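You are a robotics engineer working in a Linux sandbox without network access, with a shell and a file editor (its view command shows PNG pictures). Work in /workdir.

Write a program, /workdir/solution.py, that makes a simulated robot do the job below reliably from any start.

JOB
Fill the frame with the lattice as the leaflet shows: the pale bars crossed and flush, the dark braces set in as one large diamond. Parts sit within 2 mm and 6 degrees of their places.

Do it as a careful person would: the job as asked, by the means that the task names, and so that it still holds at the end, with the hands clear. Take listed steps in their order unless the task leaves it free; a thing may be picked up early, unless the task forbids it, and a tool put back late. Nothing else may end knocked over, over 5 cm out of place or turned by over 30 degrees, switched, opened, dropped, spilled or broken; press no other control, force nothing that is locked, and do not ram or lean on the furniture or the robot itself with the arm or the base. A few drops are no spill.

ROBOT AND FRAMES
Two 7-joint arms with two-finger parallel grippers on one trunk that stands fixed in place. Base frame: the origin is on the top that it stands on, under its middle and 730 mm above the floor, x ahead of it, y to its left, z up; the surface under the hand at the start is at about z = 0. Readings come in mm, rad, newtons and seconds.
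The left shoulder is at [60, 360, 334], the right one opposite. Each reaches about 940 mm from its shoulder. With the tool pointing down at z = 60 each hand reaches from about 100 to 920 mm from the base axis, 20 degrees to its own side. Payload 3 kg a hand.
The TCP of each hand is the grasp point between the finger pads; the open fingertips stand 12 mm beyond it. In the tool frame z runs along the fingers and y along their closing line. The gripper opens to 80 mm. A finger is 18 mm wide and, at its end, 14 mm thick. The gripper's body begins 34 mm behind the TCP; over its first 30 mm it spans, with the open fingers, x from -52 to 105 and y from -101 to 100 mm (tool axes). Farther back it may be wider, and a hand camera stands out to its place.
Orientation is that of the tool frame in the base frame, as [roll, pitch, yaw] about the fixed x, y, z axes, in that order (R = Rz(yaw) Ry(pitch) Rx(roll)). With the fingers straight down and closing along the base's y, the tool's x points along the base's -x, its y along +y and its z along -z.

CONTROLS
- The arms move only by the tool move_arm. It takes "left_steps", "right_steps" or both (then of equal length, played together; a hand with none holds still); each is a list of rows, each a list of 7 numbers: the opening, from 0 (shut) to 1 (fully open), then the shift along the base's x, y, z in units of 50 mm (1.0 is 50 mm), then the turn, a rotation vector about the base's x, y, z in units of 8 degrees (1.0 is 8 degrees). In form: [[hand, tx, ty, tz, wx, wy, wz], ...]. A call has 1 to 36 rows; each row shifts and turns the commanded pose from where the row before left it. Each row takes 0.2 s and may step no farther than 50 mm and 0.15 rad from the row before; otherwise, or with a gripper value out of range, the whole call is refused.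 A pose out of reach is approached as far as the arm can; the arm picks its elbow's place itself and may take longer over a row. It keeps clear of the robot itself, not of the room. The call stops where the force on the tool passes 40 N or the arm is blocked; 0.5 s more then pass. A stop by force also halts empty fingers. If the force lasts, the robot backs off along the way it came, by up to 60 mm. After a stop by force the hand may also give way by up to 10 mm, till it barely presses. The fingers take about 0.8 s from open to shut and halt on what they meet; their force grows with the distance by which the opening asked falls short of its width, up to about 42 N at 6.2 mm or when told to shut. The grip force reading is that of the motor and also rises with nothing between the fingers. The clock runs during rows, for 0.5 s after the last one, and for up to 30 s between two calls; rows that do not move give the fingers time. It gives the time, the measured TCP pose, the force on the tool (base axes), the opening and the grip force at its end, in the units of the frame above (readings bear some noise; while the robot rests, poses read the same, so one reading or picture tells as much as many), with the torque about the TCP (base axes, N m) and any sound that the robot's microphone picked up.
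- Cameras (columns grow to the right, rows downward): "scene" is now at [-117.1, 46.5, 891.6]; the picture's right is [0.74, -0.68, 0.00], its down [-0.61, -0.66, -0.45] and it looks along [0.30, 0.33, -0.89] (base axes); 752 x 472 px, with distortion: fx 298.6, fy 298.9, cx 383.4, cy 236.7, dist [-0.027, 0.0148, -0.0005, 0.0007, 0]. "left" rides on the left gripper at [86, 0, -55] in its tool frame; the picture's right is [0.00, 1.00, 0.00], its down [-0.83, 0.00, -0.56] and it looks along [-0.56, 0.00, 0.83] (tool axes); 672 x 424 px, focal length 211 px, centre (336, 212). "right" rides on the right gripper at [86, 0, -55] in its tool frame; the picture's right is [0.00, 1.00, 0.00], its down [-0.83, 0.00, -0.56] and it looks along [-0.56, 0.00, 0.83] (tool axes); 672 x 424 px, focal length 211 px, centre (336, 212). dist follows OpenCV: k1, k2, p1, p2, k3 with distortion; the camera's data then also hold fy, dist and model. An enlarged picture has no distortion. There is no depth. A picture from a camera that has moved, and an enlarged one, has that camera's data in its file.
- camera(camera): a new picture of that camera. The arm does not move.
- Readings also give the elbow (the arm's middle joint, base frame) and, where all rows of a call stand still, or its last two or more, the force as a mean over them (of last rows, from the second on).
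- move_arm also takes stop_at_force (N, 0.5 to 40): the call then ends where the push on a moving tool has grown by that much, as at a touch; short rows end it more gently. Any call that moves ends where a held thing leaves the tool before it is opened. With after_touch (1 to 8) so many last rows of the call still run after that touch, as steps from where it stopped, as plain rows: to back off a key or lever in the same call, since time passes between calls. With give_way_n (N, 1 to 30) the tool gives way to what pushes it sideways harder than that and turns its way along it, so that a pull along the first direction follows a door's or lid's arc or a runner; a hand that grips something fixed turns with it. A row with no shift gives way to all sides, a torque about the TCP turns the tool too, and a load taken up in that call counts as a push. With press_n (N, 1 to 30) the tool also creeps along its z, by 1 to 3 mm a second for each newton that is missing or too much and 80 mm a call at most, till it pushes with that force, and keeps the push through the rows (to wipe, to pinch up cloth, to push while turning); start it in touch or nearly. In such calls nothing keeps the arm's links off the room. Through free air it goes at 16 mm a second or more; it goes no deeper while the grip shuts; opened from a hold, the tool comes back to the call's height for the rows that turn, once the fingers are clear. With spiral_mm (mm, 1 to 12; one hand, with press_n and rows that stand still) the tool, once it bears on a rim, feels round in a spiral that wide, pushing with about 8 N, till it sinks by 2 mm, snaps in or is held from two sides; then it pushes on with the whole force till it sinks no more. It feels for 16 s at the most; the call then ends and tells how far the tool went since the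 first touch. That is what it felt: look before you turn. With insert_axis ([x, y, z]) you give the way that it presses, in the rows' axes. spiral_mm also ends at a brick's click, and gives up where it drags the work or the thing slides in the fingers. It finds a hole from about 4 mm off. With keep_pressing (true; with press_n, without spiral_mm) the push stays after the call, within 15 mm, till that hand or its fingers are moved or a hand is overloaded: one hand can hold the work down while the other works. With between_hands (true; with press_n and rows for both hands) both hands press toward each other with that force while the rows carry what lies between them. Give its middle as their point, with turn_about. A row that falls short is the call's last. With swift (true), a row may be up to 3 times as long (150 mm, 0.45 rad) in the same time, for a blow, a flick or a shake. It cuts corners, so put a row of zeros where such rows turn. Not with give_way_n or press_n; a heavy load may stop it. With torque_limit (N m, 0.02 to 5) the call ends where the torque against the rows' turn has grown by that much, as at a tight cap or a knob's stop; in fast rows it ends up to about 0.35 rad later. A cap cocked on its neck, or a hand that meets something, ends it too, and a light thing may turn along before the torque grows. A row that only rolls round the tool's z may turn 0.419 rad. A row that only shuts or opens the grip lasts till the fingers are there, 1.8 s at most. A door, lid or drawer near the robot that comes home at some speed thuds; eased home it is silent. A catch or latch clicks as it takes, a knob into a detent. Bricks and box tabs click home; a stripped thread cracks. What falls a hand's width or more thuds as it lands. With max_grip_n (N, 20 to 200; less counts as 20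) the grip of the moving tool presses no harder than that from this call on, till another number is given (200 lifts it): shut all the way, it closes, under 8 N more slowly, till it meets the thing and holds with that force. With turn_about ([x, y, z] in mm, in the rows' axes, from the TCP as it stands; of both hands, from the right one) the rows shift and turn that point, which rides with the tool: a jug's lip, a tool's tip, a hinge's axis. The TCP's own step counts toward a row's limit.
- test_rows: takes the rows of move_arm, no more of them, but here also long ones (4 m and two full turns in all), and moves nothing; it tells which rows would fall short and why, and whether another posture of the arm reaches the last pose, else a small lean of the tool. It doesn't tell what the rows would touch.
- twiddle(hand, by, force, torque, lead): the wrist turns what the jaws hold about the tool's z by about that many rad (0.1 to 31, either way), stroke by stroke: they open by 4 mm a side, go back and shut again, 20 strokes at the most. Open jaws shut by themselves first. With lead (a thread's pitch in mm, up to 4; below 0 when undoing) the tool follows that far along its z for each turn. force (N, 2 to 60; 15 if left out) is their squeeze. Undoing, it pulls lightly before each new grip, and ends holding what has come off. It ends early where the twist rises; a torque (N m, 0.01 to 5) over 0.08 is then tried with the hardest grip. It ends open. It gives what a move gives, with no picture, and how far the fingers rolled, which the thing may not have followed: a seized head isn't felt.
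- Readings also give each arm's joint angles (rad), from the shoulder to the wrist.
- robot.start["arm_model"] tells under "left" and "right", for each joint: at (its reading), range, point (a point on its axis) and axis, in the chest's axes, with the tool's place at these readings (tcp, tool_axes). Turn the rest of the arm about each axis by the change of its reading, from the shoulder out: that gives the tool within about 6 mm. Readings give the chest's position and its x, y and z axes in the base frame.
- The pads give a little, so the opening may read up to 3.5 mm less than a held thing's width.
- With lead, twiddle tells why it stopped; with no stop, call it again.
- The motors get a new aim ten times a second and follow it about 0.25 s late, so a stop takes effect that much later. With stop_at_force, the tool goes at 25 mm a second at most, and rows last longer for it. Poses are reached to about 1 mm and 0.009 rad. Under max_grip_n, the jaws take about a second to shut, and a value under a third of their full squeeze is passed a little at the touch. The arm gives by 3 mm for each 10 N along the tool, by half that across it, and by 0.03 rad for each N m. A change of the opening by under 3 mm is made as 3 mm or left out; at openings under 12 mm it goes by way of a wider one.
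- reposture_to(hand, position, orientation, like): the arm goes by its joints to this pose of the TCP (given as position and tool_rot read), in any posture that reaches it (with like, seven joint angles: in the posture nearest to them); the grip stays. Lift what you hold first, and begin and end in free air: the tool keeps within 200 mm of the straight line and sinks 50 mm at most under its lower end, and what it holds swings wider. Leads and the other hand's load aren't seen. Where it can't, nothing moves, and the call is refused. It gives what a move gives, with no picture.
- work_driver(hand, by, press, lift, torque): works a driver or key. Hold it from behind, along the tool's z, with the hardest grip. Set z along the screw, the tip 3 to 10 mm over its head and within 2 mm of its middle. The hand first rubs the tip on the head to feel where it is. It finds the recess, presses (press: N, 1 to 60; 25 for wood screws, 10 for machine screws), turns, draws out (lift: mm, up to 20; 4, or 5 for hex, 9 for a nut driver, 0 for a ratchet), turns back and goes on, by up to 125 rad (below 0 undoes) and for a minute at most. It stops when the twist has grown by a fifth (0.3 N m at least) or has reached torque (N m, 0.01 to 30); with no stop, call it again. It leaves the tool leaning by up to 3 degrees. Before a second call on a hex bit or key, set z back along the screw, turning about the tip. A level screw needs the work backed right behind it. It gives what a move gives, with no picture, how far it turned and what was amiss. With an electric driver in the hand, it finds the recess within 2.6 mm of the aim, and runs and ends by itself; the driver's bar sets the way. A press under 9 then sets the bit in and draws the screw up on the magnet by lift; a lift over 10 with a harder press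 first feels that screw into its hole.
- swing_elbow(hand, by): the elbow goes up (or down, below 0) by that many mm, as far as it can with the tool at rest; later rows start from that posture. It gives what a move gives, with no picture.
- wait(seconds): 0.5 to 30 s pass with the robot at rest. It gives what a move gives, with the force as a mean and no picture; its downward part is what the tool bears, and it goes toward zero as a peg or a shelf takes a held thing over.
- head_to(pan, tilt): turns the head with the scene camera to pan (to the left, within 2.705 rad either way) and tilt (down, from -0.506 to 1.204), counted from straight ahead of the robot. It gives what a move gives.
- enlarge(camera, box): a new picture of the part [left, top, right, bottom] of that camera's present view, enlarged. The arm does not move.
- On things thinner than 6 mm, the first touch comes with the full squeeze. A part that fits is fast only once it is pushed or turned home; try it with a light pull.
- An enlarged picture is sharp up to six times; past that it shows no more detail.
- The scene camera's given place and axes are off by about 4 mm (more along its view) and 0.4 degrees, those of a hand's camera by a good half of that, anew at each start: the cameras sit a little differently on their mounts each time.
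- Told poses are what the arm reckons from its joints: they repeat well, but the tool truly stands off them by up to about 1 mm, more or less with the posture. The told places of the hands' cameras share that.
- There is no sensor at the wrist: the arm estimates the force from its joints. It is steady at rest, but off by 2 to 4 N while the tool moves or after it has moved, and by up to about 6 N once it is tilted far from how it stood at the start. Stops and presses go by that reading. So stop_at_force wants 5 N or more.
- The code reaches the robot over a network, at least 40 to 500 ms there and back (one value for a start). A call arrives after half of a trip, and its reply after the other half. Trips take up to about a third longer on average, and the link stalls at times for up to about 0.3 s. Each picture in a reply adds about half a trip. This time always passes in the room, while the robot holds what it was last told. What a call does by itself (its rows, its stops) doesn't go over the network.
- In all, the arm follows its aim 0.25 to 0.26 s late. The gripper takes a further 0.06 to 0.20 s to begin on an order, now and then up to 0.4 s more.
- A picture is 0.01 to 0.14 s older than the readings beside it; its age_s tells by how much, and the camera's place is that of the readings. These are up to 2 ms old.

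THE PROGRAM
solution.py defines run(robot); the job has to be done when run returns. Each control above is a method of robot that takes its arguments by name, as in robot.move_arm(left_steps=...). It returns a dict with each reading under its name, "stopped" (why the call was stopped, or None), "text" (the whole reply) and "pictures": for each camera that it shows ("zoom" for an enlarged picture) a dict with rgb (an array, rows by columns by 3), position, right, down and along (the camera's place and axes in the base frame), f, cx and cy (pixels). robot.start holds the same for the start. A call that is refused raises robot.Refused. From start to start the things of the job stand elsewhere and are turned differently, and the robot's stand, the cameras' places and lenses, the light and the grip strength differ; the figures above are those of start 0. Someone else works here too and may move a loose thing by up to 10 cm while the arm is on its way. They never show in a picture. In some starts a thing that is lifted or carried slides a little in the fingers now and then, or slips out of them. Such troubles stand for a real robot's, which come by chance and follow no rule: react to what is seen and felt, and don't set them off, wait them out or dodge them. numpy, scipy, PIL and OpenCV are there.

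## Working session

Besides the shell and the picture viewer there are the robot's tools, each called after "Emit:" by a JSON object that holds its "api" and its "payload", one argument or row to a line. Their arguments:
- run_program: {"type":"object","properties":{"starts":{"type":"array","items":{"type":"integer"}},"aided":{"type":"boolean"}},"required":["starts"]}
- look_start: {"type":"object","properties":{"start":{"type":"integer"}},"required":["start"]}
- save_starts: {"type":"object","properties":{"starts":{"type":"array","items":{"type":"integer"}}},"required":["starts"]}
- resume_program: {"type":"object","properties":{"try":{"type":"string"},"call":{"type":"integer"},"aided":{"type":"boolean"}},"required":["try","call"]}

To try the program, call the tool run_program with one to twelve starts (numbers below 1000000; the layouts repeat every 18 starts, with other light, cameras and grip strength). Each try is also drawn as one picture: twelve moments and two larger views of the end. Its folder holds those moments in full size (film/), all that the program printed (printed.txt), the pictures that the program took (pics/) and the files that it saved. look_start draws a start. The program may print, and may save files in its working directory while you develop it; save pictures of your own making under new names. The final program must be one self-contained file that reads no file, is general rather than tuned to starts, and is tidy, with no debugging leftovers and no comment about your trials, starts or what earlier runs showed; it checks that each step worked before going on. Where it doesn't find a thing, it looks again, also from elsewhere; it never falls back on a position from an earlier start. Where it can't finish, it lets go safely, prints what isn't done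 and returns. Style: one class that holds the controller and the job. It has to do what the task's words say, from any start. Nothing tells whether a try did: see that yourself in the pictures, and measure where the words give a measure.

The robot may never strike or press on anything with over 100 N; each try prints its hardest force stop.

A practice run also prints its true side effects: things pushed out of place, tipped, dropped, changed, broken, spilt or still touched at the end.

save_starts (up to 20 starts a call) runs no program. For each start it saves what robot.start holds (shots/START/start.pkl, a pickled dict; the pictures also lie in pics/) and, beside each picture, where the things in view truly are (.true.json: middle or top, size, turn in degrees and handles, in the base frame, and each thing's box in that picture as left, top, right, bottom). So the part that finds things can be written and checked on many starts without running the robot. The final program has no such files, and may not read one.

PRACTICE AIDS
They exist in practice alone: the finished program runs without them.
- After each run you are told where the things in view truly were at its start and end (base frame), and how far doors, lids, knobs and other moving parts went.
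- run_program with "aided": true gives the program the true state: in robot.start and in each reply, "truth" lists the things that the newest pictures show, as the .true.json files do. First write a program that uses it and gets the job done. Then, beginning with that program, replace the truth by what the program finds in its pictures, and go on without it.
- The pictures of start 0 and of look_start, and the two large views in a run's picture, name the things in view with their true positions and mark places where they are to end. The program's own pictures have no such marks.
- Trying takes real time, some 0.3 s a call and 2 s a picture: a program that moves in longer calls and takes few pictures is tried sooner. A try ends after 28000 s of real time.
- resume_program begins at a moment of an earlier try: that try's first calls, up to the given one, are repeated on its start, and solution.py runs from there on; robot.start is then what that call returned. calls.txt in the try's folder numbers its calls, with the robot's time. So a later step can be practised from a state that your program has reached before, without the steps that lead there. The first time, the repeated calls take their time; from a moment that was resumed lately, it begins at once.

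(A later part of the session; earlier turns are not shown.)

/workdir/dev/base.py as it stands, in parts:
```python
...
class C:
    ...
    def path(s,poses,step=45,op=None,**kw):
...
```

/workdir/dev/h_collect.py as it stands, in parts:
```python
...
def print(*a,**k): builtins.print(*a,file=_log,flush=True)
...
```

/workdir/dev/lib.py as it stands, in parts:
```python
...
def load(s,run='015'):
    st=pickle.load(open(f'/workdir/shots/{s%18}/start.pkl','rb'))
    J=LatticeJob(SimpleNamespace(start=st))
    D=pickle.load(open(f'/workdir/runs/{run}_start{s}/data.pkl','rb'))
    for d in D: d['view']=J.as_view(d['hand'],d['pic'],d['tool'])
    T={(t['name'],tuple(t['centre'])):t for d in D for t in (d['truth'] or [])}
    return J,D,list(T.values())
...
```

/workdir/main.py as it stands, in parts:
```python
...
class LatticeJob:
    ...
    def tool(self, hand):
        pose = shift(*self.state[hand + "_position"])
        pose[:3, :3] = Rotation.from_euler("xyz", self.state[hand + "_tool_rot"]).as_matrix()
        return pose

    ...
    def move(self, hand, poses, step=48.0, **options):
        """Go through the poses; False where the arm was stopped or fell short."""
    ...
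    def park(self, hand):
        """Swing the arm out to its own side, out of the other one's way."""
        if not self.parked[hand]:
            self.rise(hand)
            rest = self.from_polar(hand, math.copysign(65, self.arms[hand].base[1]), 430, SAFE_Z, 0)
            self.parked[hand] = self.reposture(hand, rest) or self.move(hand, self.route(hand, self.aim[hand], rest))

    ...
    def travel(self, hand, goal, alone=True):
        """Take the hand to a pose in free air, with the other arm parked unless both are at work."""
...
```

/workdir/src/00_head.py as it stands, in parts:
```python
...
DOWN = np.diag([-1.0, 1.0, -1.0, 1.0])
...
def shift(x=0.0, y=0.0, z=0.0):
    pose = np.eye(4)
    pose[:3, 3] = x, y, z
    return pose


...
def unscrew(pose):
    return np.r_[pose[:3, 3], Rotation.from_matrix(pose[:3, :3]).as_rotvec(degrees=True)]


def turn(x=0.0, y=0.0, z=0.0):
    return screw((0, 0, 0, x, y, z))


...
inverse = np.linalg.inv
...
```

```bash
cd /workdir; cat dev/build.sh dev/h_collect.py dev/lib.py dev/t_survey.py dev/last.sh dev/mont.py; ls runs shots
```

```text
#!/bin/bash
cd /workdir; cat src/[0-9]*.py > main.py
if [ -n "$1" ]; then cat main.py dev/$1.py > solution.py; else cp main.py solution.py; fi
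python3 -m py_compile solution.py && wc -l solution.py

import pickle, builtins
_log=open("log.txt","w")
def print(*a,**k): builtins.print(*a,file=_log,flush=True)
class Dev(LatticeJob):
    def lift_needed(self,hand,poses):
        return np.zeros(len(poses))
    def shot(self,hand,box,tag):
        r=self.robot.camera(camera=hand) if box is None else self.robot.enlarge(camera=hand,box=box)
        p=list(r['pictures'].values())[0]
        self.data.append(dict(tag=tag,hand=hand,pic=p,truth=r.get('truth'),tool=self.tool(hand),q=self.state[hand+'_joint angles']))
        return r
    def run(self):
        self.data=[]
        for h in HANDS: self.park(h); print(h,self.parked[h],self.state[h+'_position'],self.state['time'])
        cam=shift(300,100,500)@turn(y=15)@DOWN; cam[:3,3]-=cam[:3,:3]@CAMERA[:3,3]
        print('wide',self.travel('left',cam),self.state['time'])
        r=self.shot('left',None,'wide')
        f=self.spot_frame(self.as_view('left',self.data[-1]['pic'],self.tool('left'))); print(unscrew(f).round(1)); f=f[:3,3]
        order=['left','right']
        views=[]
        for k,dy in enumerate((390,260,130,0,-130,-260,-390)):
            c=np.array([f[0]+12+(45 if k%2 else -15),f[1]+dy,260])
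            views.append(c)
        todo=list(range(7))
        for h in order:
            b,r_=self.to_polar(h,shift(*f)[None]@DOWN)[0,:2]
            for tw in (-120,-40,40,120):
                ok=self.travel(h,self.from_polar(h,b,np.clip(r_,350,720),200,tw))
                print('cal',h,tw,ok,self.state['time'],self.state[h+'_joint angles'])
                self.shot(h,[126,0,546,265],'cal')
            for k in (todo[::-1] if h=='left' else todo[:]):
                c=views[k]; opts=[]
                for hh in HANDS:
                    for yaw in (90,-90):
                        T=shift(*c)@turn(z=yaw)@turn(y=19)@DOWN; T[:3,3]-=T[:3,:3]@CAMERA[:3,3]
                        opts.append((self.posture(hh,T)[1][0]+0.1*(yaw>0),hh,yaw,T))
                opts.sort(key=lambda o:o[0])
                if opts[0][1]!=h: continue
                ok=self.travel(h,opts[0][3]); print('sur',k,[(round(o[0],2),o[1],o[2]) for o in opts],ok,self.state['time'],self.state[h+'_joint angles'])
                self.shot(h,[116,0,556,278],'sur')
        pickle.dump(self.data,open('data.pkl','wb'))
def run(robot): Dev(robot).run()
import sys,pickle,time,numpy as np,json,glob,re,importlib
sys.path.insert(0,'/workdir')
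np.set_printoptions(suppress=True,precision=2,linewidth=170)
from main import *
from PIL import Image, ImageDraw
def sheet(ims,cols,w=None,name='/tmp/a.png'):
    ims=[Image.fromarray(np.uint8(np.clip(i,0,255))).convert('RGB') for i in ims]
    if w: ims=[i.resize((w,int(i.height*w/i.width)),Image.LANCZOS) for i in ims]
    W=max(i.width for i in ims); H=max(i.height for i in ims)
    im=Image.new('RGB',(cols*W,-(-len(ims)//cols)*H))
    for k,i in enumerate(ims): im.paste(i,((k%cols)*W,(k//cols)*H))
    im.save(name)
def load(s,run='015'):
    st=pickle.load(open(f'/workdir/shots/{s%18}/start.pkl','rb'))
    J=LatticeJob(SimpleNamespace(start=st))
    D=pickle.load(open(f'/workdir/runs/{run}_start{s}/data.pkl','rb'))
    for d in D: d['view']=J.as_view(d['hand'],d['pic'],d['tool'])
    T={(t['name'],tuple(t['centre'])):t for d in D for t in (d['truth'] or [])}
    return J,D,list(T.values())
def calibrated(s,run='015'):
    J,D,T=load(s,run)
    J.frame=J.spot_frame(D[0]['view'])
    for h in HANDS: J.fit_mount([d['view'] for d in D if d['tag']=='cal' and d['hand']==h])
    return J,D,T
def hullmask(J,v,pose,half,shrink=0):
    P=J.project(v,carry(pose,grid(*[(-a,a) for a in half])))
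    m=np.zeros(v.rgb.shape[:2],np.uint8)
    cv2.fillConvexPoly(m,np.int32(cv2.convexHull(np.float32(P))*16),1,shift=4)
    if shrink>0: m=cv2.erode(m,np.ones((2*shrink+1,)*2,np.uint8))
    if shrink<0: m=cv2.dilate(m,np.ones((-2*shrink+1,)*2,np.uint8))
    return m>0
def draw(J,v,parts,rgb=None):
    im=np.uint8((v.rgb if rgb is None else rgb).clip(0,255)).copy()
    for kind,pose in parts:
        try: P=J.project(v,carry(pose,J.outline(v,kind,pose)[0]))
        except Exception: continue
        for u,w in P.round().astype(int):
            if 0<=u<im.shape[1] and 0<=w<im.shape[0]: im[w,u]=(255,0,0) if kind=='bar' else (0,255,0)
    return im
def desc(p):
    return np.r_[p[:3,3],heading(p[:2,0]),math.degrees(math.asin(p[2,0])),math.degrees(math.atan2(p[2,1],p[2,2]))].round(1)
exec(open('/workdir/dev/lib.py').read())
V=len(sys.argv)>1
for s in [int(a) for a in sys.argv[1:]] or (0,1,2,5,7,11,14,15,16):
    J,D,T=calibrated(s)
    for h in HANDS: J.learn_tint([d['view'] for d in D if d['hand']==h and d['tag']=='cal'][1])
    S=[d['view'] for d in D if d['tag']=='sur']
    t0=time.time(); J.find_leaflets(S+[D[0]['view']]); J.draw_ground(); t1=time.time()
    notes=[]; J.note=lambda *a:notes.append(a)
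    P=J.find_parts(S,'bar')+J.find_parts(S,'brace')
    print(s,'n',[sum(p.kind==k for p in P) for k in LENGTH],'t',round(t1-t0,1),round(time.time()-t1,1),len(notes))
    for k,f,g,p,sh in notes:
        tt=min([t for t in T if k in t['name']],key=lambda t:length(t['centre']-p[:3,3]))
        e=p[:3,3]-tt['centre']; ey=wrap(heading(p[:2,0])-tt['yaw'],180)
        mine=[q for q in P if length(q.pose[:3,3]-p[:3,3])<1e-6]
        if mine: p=mine[0].pose
        tilt=math.degrees(math.acos(p[2,2])); et=tilt-tt['tilt'] if k=='bar' and not 60<tilt<120 else abs(90-tilt)-abs(90-tt['tilt'])
        if V or (not mine and sh>0.4 and length(e)>12) or (mine and (length(e)>2 or abs(ey)>2 or abs(et)>4 or sh<0.6)): print('   ',k,'OK ' if mine else 'rej',round(f,2),round(sh,2),desc(p),'err',e.round(1),round(ey,1),round(et),'tilt',tt['tilt'])
    if V: sheet([draw(J,v,[(p.kind,p.pose) for p in P]) for v in S],3)
#!/bin/bash
d=$(ls -d /workdir/runs/* | tail -1); cut -c1-${1:-200} $d/printed.txt
import sys,glob
from PIL import Image, ImageDraw
# mont.py run pattern cols width [idx...]
d=sys.argv[1]
if d=='last': d=sorted(glob.glob('/workdir/runs/*'))[-1]
else: d=glob.glob(f'/workdir/runs/{d}*')[0]
f=sorted(glob.glob(f'{d}/pics/{sys.argv[2]}.png'),key=lambda x:int(x.split('/')[-1].split('_')[0])); c=int(sys.argv[3]); w=int(sys.argv[4]); h=int(w*424/672)
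if len(sys.argv)>5: f=[x for x in f if int(x.split('/')[-1].split('_')[0]) in [int(a) for a in sys.argv[5:]]]
im=Image.new('RGB',(c*w,((len(f)+c-1)//c)*h))
for i,x in enumerate(f):
    a=Image.open(x).resize((w,h),Image.LANCZOS); ImageDraw.Draw(a).text((3,3),x.split('/')[-1],fill=(255,0,0)); im.paste(a,((i%c)*w,(i//c)*h))
im.save('/tmp/a.png')
runs:
002_start1
003_start1
004_start3
005_start3
006_start0
007_start16
008_start16
009_start16
010_start16
011_start16
012_start16
013_start3
014_start0
014_start5
015_start0
015_start1
015_start11
015_start14
015_start15
015_start16
015_start2
015_start5
015_start7

shots:
0
1
10
11
12
13
14
15
16
17
2
3
4
5
6
7
8
9
```

```bash
cd /workdir; cat dev/e7.py; cat dev/e8.py
```

```text
def run(robot):
    b=B(robot); h='left'
    b.go('right',[450,-550,350],DOWN)
    grip(b,h,0,max_grip_n=25)
    R=DOWN; P=np.array([305,-213,17.])
    jump(b,h,P+[0,0,60],R); c=C(b,h)
    c.path([(P+[0,0,4],R)]); r=c.path([(P+[0,0,-2.2],R)],step=2.5); print(r['left_position'],r['left_force'])
    r=c.path([(P+[30,-30,-2.2],R)],step=5); print(r['left_position'],r['left_force'])
    c.path([(P+[30,-30,50],R)]); t,_=truth(b,P); print(t)
    Cn=np.array(t['centre'],float); Cn[2]=2.5; L=dirv(t['yaw']); L*=np.sign(L[0]); W=np.cross(UP,L)
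    al=math.radians(25)
    # A leans to -L, camera on -L side
    zA=-math.cos(al)*UP+math.sin(al)*L; RA=frame_tool(W,zA); print(RA)
    corner=np.array([9,0,12.]); pA=Cn-21*L-[0,0,1.7]-RA@corner
    grip(b,h,0.36)
    c.path([(pA+[0,0,40],RA),(pA+[0,0,5],RA)]); r=c.path([(pA,RA)],step=2.5); print(r['left_position']-pA,r['left_force'])
    grip(b,h,0); zoom(b,h,Cn,90)
    c.path([(pA+[0,0,60],RA)],step=15); zoom(b,h,Cn+[0,0,60],90,near=30)
    P0=np.c_[L,W,UP]; relR=P0.T@RA; relp=P0.T@(pA-Cn)
    H=np.array([420,-40,100.])
    P1=RZ(-30)@RX(-45)   # T leans to +y ; W = (0,.7,-.7)
    c.path([(H+P1@relp,P1@relR)],step=25); print(b.st['left_position'],c.p,b.st['left_joint angles'])
    zoom(b,h,H,90,near=30)
    L1,W1,T1=P1.T
    for be in (25,):
        be=math.radians(be); zB=math.cos(be)*W1-math.sin(be)*L1; RB=frame_tool(T1,zB)
        if RB[:,0]@L1>0: RB=frame_tool(-T1,zB)
        pB=H+19*L1-8*W1
        grip(b,'right',0.3)
        jump(b,'right',pB-110*zB,RB); cb=C(b,'right')
        print(tst(b,'right',[(pB-40*zB,RB),(pB-20*zB,RB),(pB,RB)]))
        cb.path([(pB-25*zB,RB)]); zoom(b,'right',H,100,near=30)
        r=cb.path([(pB,RB)],step=8); print(r['right_position']-pB,r['right_force'],r['stopped'])
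        b.pic('right'); b.pic('left')
        grip(b,'right',0,max_grip_n=25); print(b.st['left_force'])
        grip(b,h,0.4)
        c.path([(c.p-70*c.R[:,2],c.R)],step=20); zoom(b,'right',H,100,near=30)

    P2=frame_tool([0,1,0],[0,0,1]) 
    relR=P1.T@RB; relp=P1.T@(pB-H)
    c.path([(c.p+[0,200,100],c.R)])
    P2=np.c_[dirv(-30),-UP,np.cross(dirv(-30),-UP)]
    S=np.array([400,-55,19.])
    cb.path([(S+[0,0,40]+P2@relp,P2@relR),(S+[0,0,5]+P2@relp,P2@relR)],step=20)
    zoom(b,'right',S,100,near=30)
    r=cb.path([(S+[0,0,-3]+P2@relp,P2@relR)],step=2,stop_at_force=5); print(r['right_position']-S-P2@relp,r['stopped'])
    zoom(b,'right',S,100,near=30)
    grip(b,'right',0.25)
    cb.path([(cb.p+[0,0,30],cb.R)],step=10);zoom(b,'right',S,100,near=30)
def run(robot):
    b=B(robot); h='right'
    b.go('left',[350,650,350],DOWN)
    def err(c):
        p,R=b.pose(h); return np.round(p-c.p,1).tolist(),np.round(np.degrees(Rot.from_matrix(R@c.R.T).as_rotvec()),2).tolist(),b.st[h+'_force']
    def tr(r,P): 
        t=sorted(r['truth'],key=lambda t:np.linalg.norm(np.array(t['centre'])-P)+(99 if 'frame' in t['name'] else 0))[0]; f=[u['centre'] for u in r['truth'] if 'frame' in u['name']]
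        return t['centre'],t['yaw'],t['tilt'],t['foot_top_z'],f
    def job(src,ya,dst,yb,off,zg,tests,op=0.2):
        R=RZ(ya)@DOWN; P=np.array([*src,11+zg+12])+R[:,0]*off
        grip(b,h,0.25)
        jump(b,h,P+[0,0,70],R); c=C(b,h); c.p=P+[0,0,70]; c.R=R
        c.path([(P+[0,0,22],R)]); b.pic(h,[186,0,486,290]); c.path([(P,R)],step=8); grip(b,h,0,max_grip_n=25)
        c.path([(P+[0,0,35],R)],step=15)
        R2=RZ(yb)@DOWN; Q=np.array([*dst,14+zg+12])+R2[:,0]*off
        c.path([(Q+[0,0,32],R2)],step=30); print('over',err(c))
        for i,(dl,dt,da) in enumerate(tests):
            R3=RZ(da)@R2; Q3=Q+R2[:,0]*dl+R2[:,1]*dt
            c.path([(Q3+[0,0,24]+[1.5,1.5,0],RZ(1.5)@RX(1)@R3),(Q3+[0,0,19],R3)]); e=err(c)
            if i==0: b.pic(h,[186,0,486,290])
            r=c.path([(Q3+[0,0,-.5],R3)],step=2.5,stop_at_force=12)
            print((dl,dt,da),e[:2],'->',np.round(r[h+'_position']-Q,1),r[h+'_force'],(r['stopped'] or '')[:18],tr(b.pic(h),Q-[0,0,10]))
            if r['stopped']: c.path([(c.p+[0,0,5],c.R)]); c.R=R3
            c.path([(Q3+[0,0,22],R3)],step=8) if i<len(tests)-1 else None
        grip(b,h,op); c.path([(c.p+[0,0,40],c.R)],step=10); print('done',tr(b.pic(h,[186,0,486,290]),Q-[0,0,10]))
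    job((292,270),90,(343,0),90,23,4,[(0,0,0),(1,0,0),(-1.5,0,0),(0,1,0),(0,-1.5,0),(0,2.2,0),(0,0,0.8),(0,0,0)])
    job((376,270),90,(343,0),0,23,4,[(0,0,0),(1,0,0),(-1.5,0,0),(0,1,0),(0,-1.5,0),(0,0,0)])
```

View /workdir/start0/pics/000_scene.png

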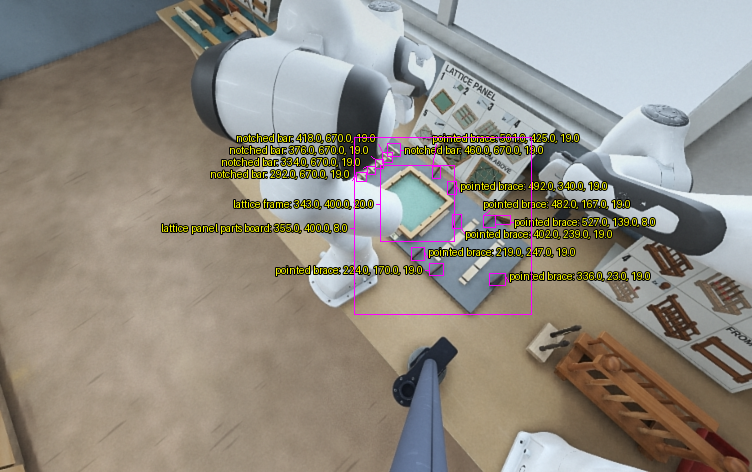

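```bash
cd /workdir; cat > dev/layouts.py <<'EOF'
import json,glob,numpy as np
def layout(s):
    T={}
    for f in glob.glob(f'/workdir/shots/{s}/pics/*.true.json'):
        j=json.load(open(f)); j=j if isinstance(j,list) else j.get('things',j)
        for t in j: T[(t['name'],tuple(t['centre']))]=t
    return list(T.values())
if __name__=='__main__':
  for s in range(18):
    T=layout(s)
    f=[t for t in T if t['name']=='lattice frame']
    def d(t): return '(%d,%d,%d|%d|%d)'%(*t['centre'],t['yaw'],t['tilt'])
    print(s,'F',f and f[0]['centre'][:2],f and f[0]['yaw'])
    print('  bar',' '.join(d(t) for t in T if 'bar' in t['name']))
    print('  br',' '.join(d(t) for t in T if 'brace' in t['name']))
EOF
python3 dev/layouts.py; python3 -c "
import sys;sys.path.insert(0,'dev')
from layouts import *
print(layout(0)[:3])"
```

```text
0 F [343.0, 400.0] -90.0
  bar (202,612,19|46|0) (292,670,19|-90|0) (334,670,19|-90|0) (376,670,19|-90|180) (418,670,19|-90|180) (460,670,19|-90|180)
  br (224,170,19|175|0) (402,239,19|13|0) (501,425,19|13|0) (492,340,19|9|0) (219,247,19|0|0) (527,139,8|-57|104) (336,23,19|171|0) (482,167,19|-180|0)
1 F [293.0, 350.0] -90.0
  bar (284,620,19|-90|0) (326,620,19|-90|180) (368,620,19|-90|180) (410,620,19|-90|180)
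  br (299,-24,19|10|0) (333,175,19|23|0) (472,366,3|-84|90) (473,253,8|-79|0) (283,88,19|81|0) (403,85,19|172|0) (433,24,19|-121|0) (175,197,19|13|0)
2 F [] []
  bar (301,127,19|-179|0) (178,344,3|-83|90) (250,179,19|-174|0) (376,270,19|-90|180) (418,270,19|-90|180) (460,270,19|-90|180)
  br (405,-252,19|161|0) (346,-151,19|178|0) (429,-145,19|-151|0) (491,-116,19|-64|0) (228,-368,19|-167|0) (394,-373,19|-23|0) (227,-216,19|119|0) (487,-385,19|14|0)
3 F [343.0, 0.0] -90.0
  bar (218,301,19|92|0) (292,270,19|-90|0) (211,147,19|-3|0) (376,270,19|-90|180) (418,270,19|-90|180) (460,270,19|-90|180)
  br (468,-234,19|110|0) (402,-147,19|177|0) (499,40,19|-109|0) (503,-100,19|-47|0) (262,-359,19|-127|0) (325,-355,19|105|0) (230,-269,19|179|0) (186,-321,9|50|103)
4 F [343.0, -100.0] -90.0
  bar (188,99,17|138|7) (292,170,19|-90|0) (334,170,19|-90|0) (376,170,19|-90|180) (418,170,19|-90|180) (460,170,19|-90|180)
  br (191,-49,8|-86|0) (493,-301,19|-67|0) (334,-265,19|112|0) (425,-248,19|-88|0) (464,-481,19|24|0) (201,-361,19|137|0) (499,-433,19|-166|0) (299,-348,19|117|0)
5 F [343.0, -100.0] -90.0
  bar (228,246,19|-75|0) (292,170,19|-90|0) (334,170,19|-90|0) (376,170,19|-90|180) (418,170,19|-90|180) (460,170,19|-90|180)
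  br (530,-476,3|-111|90) (349,-246,19|-23|0) (505,-30,19|82|0) (518,-193,8|-83|0) (219,-327,19|127|0) (285,-472,19|-104|0) (349,-368,19|144|0)
6 F [343.0, -100.0] -90.0
  bar (212,192,19|114|0) (292,170,19|-90|0) (506,212,19|-100|0) (376,170,19|-90|180) (418,170,19|-90|180) (460,170,19|-90|180)
  br (275,-233,19|169|0) (403,-254,19|-172|0) (497,-190,19|-26|0) (470,-314,19|59|0) (190,-220,8|103|0) (203,-313,19|59|0) (261,-285,19|-176|0) (363,-501,16|81|17)
7 F [] []
  bar (292,470,19|-90|0) (376,470,19|-90|180) (418,470,19|-90|180) (460,470,19|-90|180)
  br (238,-122,19|-79|0) (326,61,19|-21|0) (498,96,19|-90|0) (465,50,19|-73|0) (197,-11,8|91|0) (192,89,16|-1|19) (323,-201,16|-92|17) (237,-209,9|-121|97)
8 F [343.0, 0.0] -90.0
  bar (196,231,18|-127|10) (292,270,19|-90|0) (334,270,19|-90|0) (376,270,19|-90|180) (418,270,19|-90|180) (460,270,19|-90|180)
  br (281,-276,19|176|0) (376,-166,19|167|0) (486,-181,19|-40|0) (524,-89,3|98|90) (250,-150,19|162|0) (321,-387,19|-73|0) (209,-261,19|104|0) (358,-371,19|101|0)
9 F [343.0, 250.0] -90.0
  bar (250,520,19|-90|0) (334,520,19|-90|0) (376,520,19|-90|180) (418,520,19|-90|180) (460,520,19|-90|180)
  br (237,64,19|-70|0) (490,229,19|96|0) (381,45,19|-90|0) (518,29,8|79|0) (390,-138,19|77|0) (479,-125,19|168|0) (337,-39,19|-14|0) (339,-88,19|-9|0)
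10 F [343.0, 100.0] -90.0
  bar (214,357,19|81|0) (292,370,19|-90|0) (334,370,19|-90|0) (376,370,19|-90|180) (418,370,19|-90|180) (460,370,19|-90|180)
  br (278,-309,3|-21|90) (323,-105,19|-90|0) (476,60,19|114|0) (436,-35,19|-158|0) (346,-161,19|-93|0) (179,-36,3|-82|90) (203,-263,19|89|0) (488,-131,19|93|0)
11 F [343.0, 0.0] -90.0
  bar (186,294,10|73|102) (292,270,19|-90|0) (334,270,19|-90|0) (376,270,19|-90|180) (418,270,19|-90|180) (460,270,19|-90|180)
  br (323,-403,15|95|16) (369,-152,19|-169|0) (525,-200,3|96|90) (503,-68,19|70|0) (407,-386,19|5|0) (247,-388,19|41|0) (268,-168,19|-121|0) (302,-247,19|-155|0)
12 F [] []
  bar (191,107,17|134|8) (292,170,19|-90|0) (502,227,19|78|0) (376,170,19|-90|180) (418,170,19|-90|180) (460,170,19|-90|180)
  br (266,-437,19|-163|0) (331,-249,19|0|0) (499,-170,19|146|0) (478,-301,19|-30|0) (246,-374,19|-147|0) (292,-496,17|89|19) (491,-422,19|123|0) (442,-488,19|140|0)
13 F [293.0, 350.0] -90.0
  bar (242,620,19|-90|0) (284,620,19|-90|0) (326,620,19|-90|180) (368,620,19|-90|180) (410,620,19|-90|180)
  br (429,67,19|-45|0) (482,368,3|-106|90) (445,176,19|23|0) (308,212,19|164|0) (151,12,19|-146|0) (185,116,19|176|0) (166,79,19|148|0) (288,80,19|143|0)
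14 F [343.0, 0.0] -90.0
  bar (201,279,19|92|0) (292,270,19|-90|0) (334,270,19|-90|0) (376,270,19|-90|180) (418,270,19|-90|180) (460,270,19|-90|180)
  br (249,-385,19|139|0) (506,19,19|133|0) (495,-194,19|153|0) (491,-74,19|-164|0) (327,-338,19|28|0) (539,-234,3|111|90) (188,-144,9|-138|101) (315,-165,19|68|0)
15 F [] []
  bar (250,370,19|-90|0) (195,356,8|-91|0) (334,370,19|-90|0) (376,370,19|-90|180) (418,370,19|-90|180) (460,370,19|-90|180)
  br (189,40,8|-97|0) (477,-84,19|59|0) (326,-67,19|-27|0) (492,95,19|-118|0) (486,-256,19|-113|0) (534,-174,3|52|90) (178,-233,3|111|90) (310,-262,19|-117|0)
16 F [343.0, 200.0] -90.0
  bar (334,470,19|-90|0) (376,470,19|-90|180) (418,470,19|-90|180) (460,470,19|-90|180)
  br (189,174,3|-84|90) (323,42,19|-47|0) (482,142,19|-87|0) (403,67,19|14|0) (403,-182,19|18|0) (308,-208,3|17|90) (226,-68,19|85|0) (469,-167,19|-95|0)
17 F [343.0, 350.0] -90.0
  bar (292,620,19|-90|0) (334,620,19|-90|0) (376,620,19|-90|180) (418,620,19|-90|180) (460,620,19|-90|180)
  br (402,57,19|-3|0) (498,321,19|-148|0) (496,378,19|-28|0) (461,165,19|-74|0) (357,-44,17|-87|21) (181,231,8|145|98) (435,0,19|-22|0) (189,30,16|5|17)
[{'name': 'notched bar', 'centre': [202.0, 612.0, 19.0], 'size': [191.0, 5.0, 16.0], 'yaw': 46.0, 'tilt': 0, 'foot_top_z': [11.0, 27.0], 'box': [405, 0, 447, 53]}, {'name': 'notched bar', 'centre': [292.0, 670.0, 19.0], 'size': [191.0, 5.0, 16.0], 'yaw': -90.0, 'tilt': 0, 'foot_top_z': [11.0, 27.0], 'box': [348, 73, 512, 78]}, {'name': 'notched bar', 'centre': [334.0, 670.0, 19.0], 'size': [191.0, 5.0, 16.0], 'yaw': -90.0, 'tilt': 0, 'foot_top_z': [11.0, 27.0], 'box': [347, 110, 497, 117]}]
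```

```bash
cd /workdir; cat > dev/h_dead.py <<'EOF'

import builtins
_log=open("log.txt","w")
def print(*a,**k): builtins.print(*a,file=_log,flush=True)
class Dev(LatticeJob):
    def lift_needed(self,hand,poses): return np.zeros(len(poses))
    def err(self,h,tag):
        t,a=self.tool(h),self.aim[h]
        print(tag,np.round(t[:3,3]-a[:3,3],2).tolist(),np.round(unscrew(t@inverse(a))[3:],2).tolist())
    def run(self):
        self.park('left'); h='right'
        for P in (shift(343,0,120)@turn(z=45)@DOWN, shift(343,300,120)@turn(z=90)@DOWN):
            self.travel(h,P); self.err(h,'arrive')
            self.move(h,[P]*3); self.err(h,'rest')
            for d in ((3,0,0),(-3,0,0),(0,3,0),(0,-3,0),(0,0,3),(0,0,15)):
                self.move(h,[shift(*d)@P]); self.err(h,'  off %s'%(d,)); self.move(h,[P]); self.err(h,'back')
            for step in (2.5,1.0):
              self.move(h,[shift(3,3,3)@P@turn(1.5,0,1.5),P]); self.err(h,'over')
              for k in range(1,4):
                self.move(h,[shift(z=-5*k)@P],step=step,stop_at_force=12); self.err(h,'down%d'%k)
            self.move(h,[P]); self.err(h,'up')
            Q=shift(0.6,0,0)@P@turn(z=0.3)
            self.move(h,[Q]); self.err(h,'small')
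            for k in range(1,4):
                self.move(h,[shift(z=-5*k)@Q],step=2.5,stop_at_force=12); self.err(h,'down%d'%k)
            for k in range(1,4):
                self.move(h,[shift(0.4*k,0,-15)@Q]); self.err(h,'creep%d'%k)
def run(robot): Dev(robot).run()
EOF
dev/build.sh h_dead
```

```text
711 solution.py
```

Emit:
{"api": "run_program", "payload": {
  "starts": [3]
}}

```text
start 3: the program ran to its end; ended at 71 s after 64 calls; force stops 0; side effects: none; picture: runs/016_start3/film.png
truly, at the start (base frame, mm): notched bar middle [218.0, 301.0, 19.0], turned 92.0 degrees; notched bar middle [292.0, 270.0, 19.0], turned -90.0 degrees; notched bar middle [211.0, 147.0, 19.0], turned -3.0 degrees; notched bar middle [376.0, 270.0, 19.0], turned -90.0 degrees; notched bar middle [418.0, 270.0, 19.0], turned -90.0 degrees; notched bar middle [460.0, 270.0, 19.0], turned -90.0 degrees; pointed brace middle [468.0, -234.0, 19.0], turned 110.0 degrees; pointed brace middle [402.0, -147.0, 19.0], turned 177.0 degrees; pointed brace middle [499.0, 40.0, 19.0], turned -109.0 degrees; pointed brace middle [503.0, -100.0, 19.0], turned -47.0 degrees; pointed brace middle [262.0, -359.0, 19.0], turned -127.0 degrees; pointed brace middle [325.0, -355.0, 19.0], turned 105.0 degrees; pointed brace middle [230.0, -269.0, 19.0], turned 179.0 degrees; pointed brace middle [186.0, -321.0, 9.0], turned 50.0 degrees; lattice panel leaflet middle [640.0, 0.0, 133.0], turned -90.0 degrees; lattice frame middle [343.0, 0.0, 20.0], turned -90.0 degrees
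truly, at the end (base frame, mm): notched bar middle [218.0, 301.0, 19.0], turned 92.0 degrees; notched bar middle [292.0, 270.0, 19.0], turned -90.0 degrees; notched bar middle [211.0, 147.0, 19.0], turned -3.0 degrees; notched bar middle [376.0, 270.0, 19.0], turned -90.0 degrees; notched bar middle [418.0, 270.0, 19.0], turned -90.0 degrees; notched bar middle [460.0, 270.0, 19.0], turned -90.0 degrees; pointed brace middle [499.0, 40.0, 19.0], turned -109.0 degrees; pointed brace middle [503.0, -100.0, 19.0], turned -47.0 degrees; pointed brace middle [262.0, -359.0, 19.0], turned -127.0 degrees; pointed brace middle [325.0, -355.0, 19.0], turned 105.0 degrees; pointed brace middle [230.0, -269.0, 19.0], turned 179.0 degrees; pointed brace middle [186.0, -321.0, 9.0], turned 50.0 degrees; lattice frame middle [343.0, 0.0, 20.0], turned -90.0 degrees; lattice panel parts board middle [355.0, 0.0, 8.0], turned -90.0 degrees; lattice panel leaflet middle [640.0, 0.0, 133.0], turned -90.0 degrees
```

```bash
cd /workdir; cat $(ls -d runs/* | tail -1)/log.txt
```

```text
arrive [-0.2, 0.2, -0.6] [-0.02, -0.02, -0.1]
rest [0.1, 0.1, -0.4] [-0.02, -0.02, -0.1]
  off (3, 0, 0) [0.3, 0.1, -0.4] [-0.02, -0.02, -0.1]
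back [0.0, 0.1, -0.5] [-0.02, -0.02, -0.1]
  off (-3, 0, 0) [0.1, 0.0, 0.4] [0.06, -0.11, -0.1]
back [-0.2, 0.0, -0.2] [-0.02, -0.02, -0.1]
  off (0, 3, 0) [0.0, -0.2, -0.2] [-0.02, -0.02, -0.1]
back [0.0, -0.2, -0.1] [0.06, -0.11, -0.16]
  off (0, -3, 0) [-0.2, 0.3, -0.4] [0.06, -0.11, -0.1]
back [-0.2, -0.1, -0.4] [-0.02, -0.02, -0.1]
  off (0, 0, 3) [-0.1, 0.0, -0.1] [0.06, -0.11, -0.1]
back [0.0, -0.0, -0.2] [-0.02, -0.02, -0.1]
  off (0, 0, 15) [-0.2, -0.1, -0.4] [0.06, -0.11, -0.1]
back [0.0, -0.0, 0.1] [-0.02, -0.02, -0.1]
over [-0.1, -0.1, 0.2] [-0.06, -0.06, 0.01]
down1 [0.1, -0.5, 0.3] [-0.06, -0.06, 0.01]
down2 [-0.1, 0.0, 0.5] [-0.06, -0.06, 0.01]
down3 [-0.3, -0.0, -0.3] [-0.06, -0.06, 0.01]
over [0.5, -0.5, 0.4] [0.1, -0.23, 0.01]
down1 [0.1, -0.2, 0.3] [0.1, -0.23, 0.01]
down2 [0.0, -0.1, 0.0] [0.1, -0.23, 0.01]
down3 [-0.2, -0.2, 0.2] [0.1, -0.23, 0.01]
up [-0.3, -0.3, 0.0] [0.1, -0.23, 0.01]
small [0.3, -0.4, -0.3] [0.1, -0.23, -0.2]
down1 [0.3, -0.5, -0.4] [0.1, -0.23, -0.2]
down2 [0.1, -0.5, -0.1] [0.06, -0.19, -0.09]
down3 [0.2, -0.0, 0.0] [0.06, -0.19, -0.2]
creep1 [-0.2, 0.1, 0.0] [0.06, -0.19, -0.2]
creep2 [0.3, 0.1, 0.0] [0.06, -0.19, -0.2]
creep3 [-0.1, 0.1, 0.0] [0.06, -0.19, -0.2]
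arrive [0.5, 0.4, 0.4] [-0.29, -0.02, -0.01]
rest [0.4, 0.1, 0.4] [-0.29, -0.02, -0.07]
  off (3, 0, 0) [-0.2, 0.4, 0.6] [-0.29, -0.02, -0.07]
back [0.3, 0.3, 0.2] [-0.29, -0.02, -0.07]
  off (-3, 0, 0) [0.2, 0.1, 0.4] [-0.29, -0.02, -0.07]
back [-0.3, 0.3, 0.5] [-0.29, -0.02, -0.07]
  off (0, 3, 0) [-0.1, -0.2, 0.3] [-0.29, -0.02, -0.07]
back [-0.2, 0.4, -0.1] [-0.29, -0.02, -0.07]
  off (0, -3, 0) [-0.1, 0.6, 0.4] [-0.17, -0.02, -0.07]
back [0.0, 0.1, 0.2] [-0.29, -0.02, -0.07]
  off (0, 0, 3) [0.0, 0.1, 1.0] [-0.17, -0.02, -0.07]
back [0.0, 0.1, 0.3] [-0.29, -0.02, -0.07]
  off (0, 0, 15) [0.1, 0.1, 0.2] [-0.29, -0.02, -0.07]
back [0.1, 0.6, 0.2] [-0.29, -0.02, -0.07]
over [-0.3, -0.2, 0.0] [-0.17, -0.02, -0.07]
down1 [-0.3, -0.2, -0.2] [-0.17, -0.02, -0.07]
down2 [-0.5, -0.2, -0.2] [-0.17, -0.02, -0.07]
down3 [-0.1, -0.3, 0.8] [-0.17, -0.02, -0.07]
over [0.2, 0.0, 0.3] [0.17, 0.15, -0.01]
down1 [0.2, 0.2, 0.3] [0.17, 0.15, -0.01]
down2 [0.4, -0.1, 0.4] [0.17, 0.15, -0.01]
down3 [0.5, -0.1, 0.6] [0.17, 0.15, -0.01]
up [0.3, 0.3, 0.6] [-0.0, -0.03, -0.01]
small [-0.2, -0.3, 0.3] [-0.11, -0.03, -0.23]
down1 [-0.4, -0.3, 0.3] [-0.11, -0.03, -0.23]
down2 [-0.3, -0.5, -0.1] [-0.11, -0.03, -0.23]
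down3 [-0.1, -0.6, 0.5] [-0.11, -0.03, -0.23]
creep1 [0.4, -0.6, 0.8] [-0.11, -0.03, -0.23]
creep2 [-0.2, -0.6, 0.6] [-0.11, -0.03, -0.23]
creep3 [-0.6, -0.6, 0.7] [-0.11, -0.03, -0.23]
```

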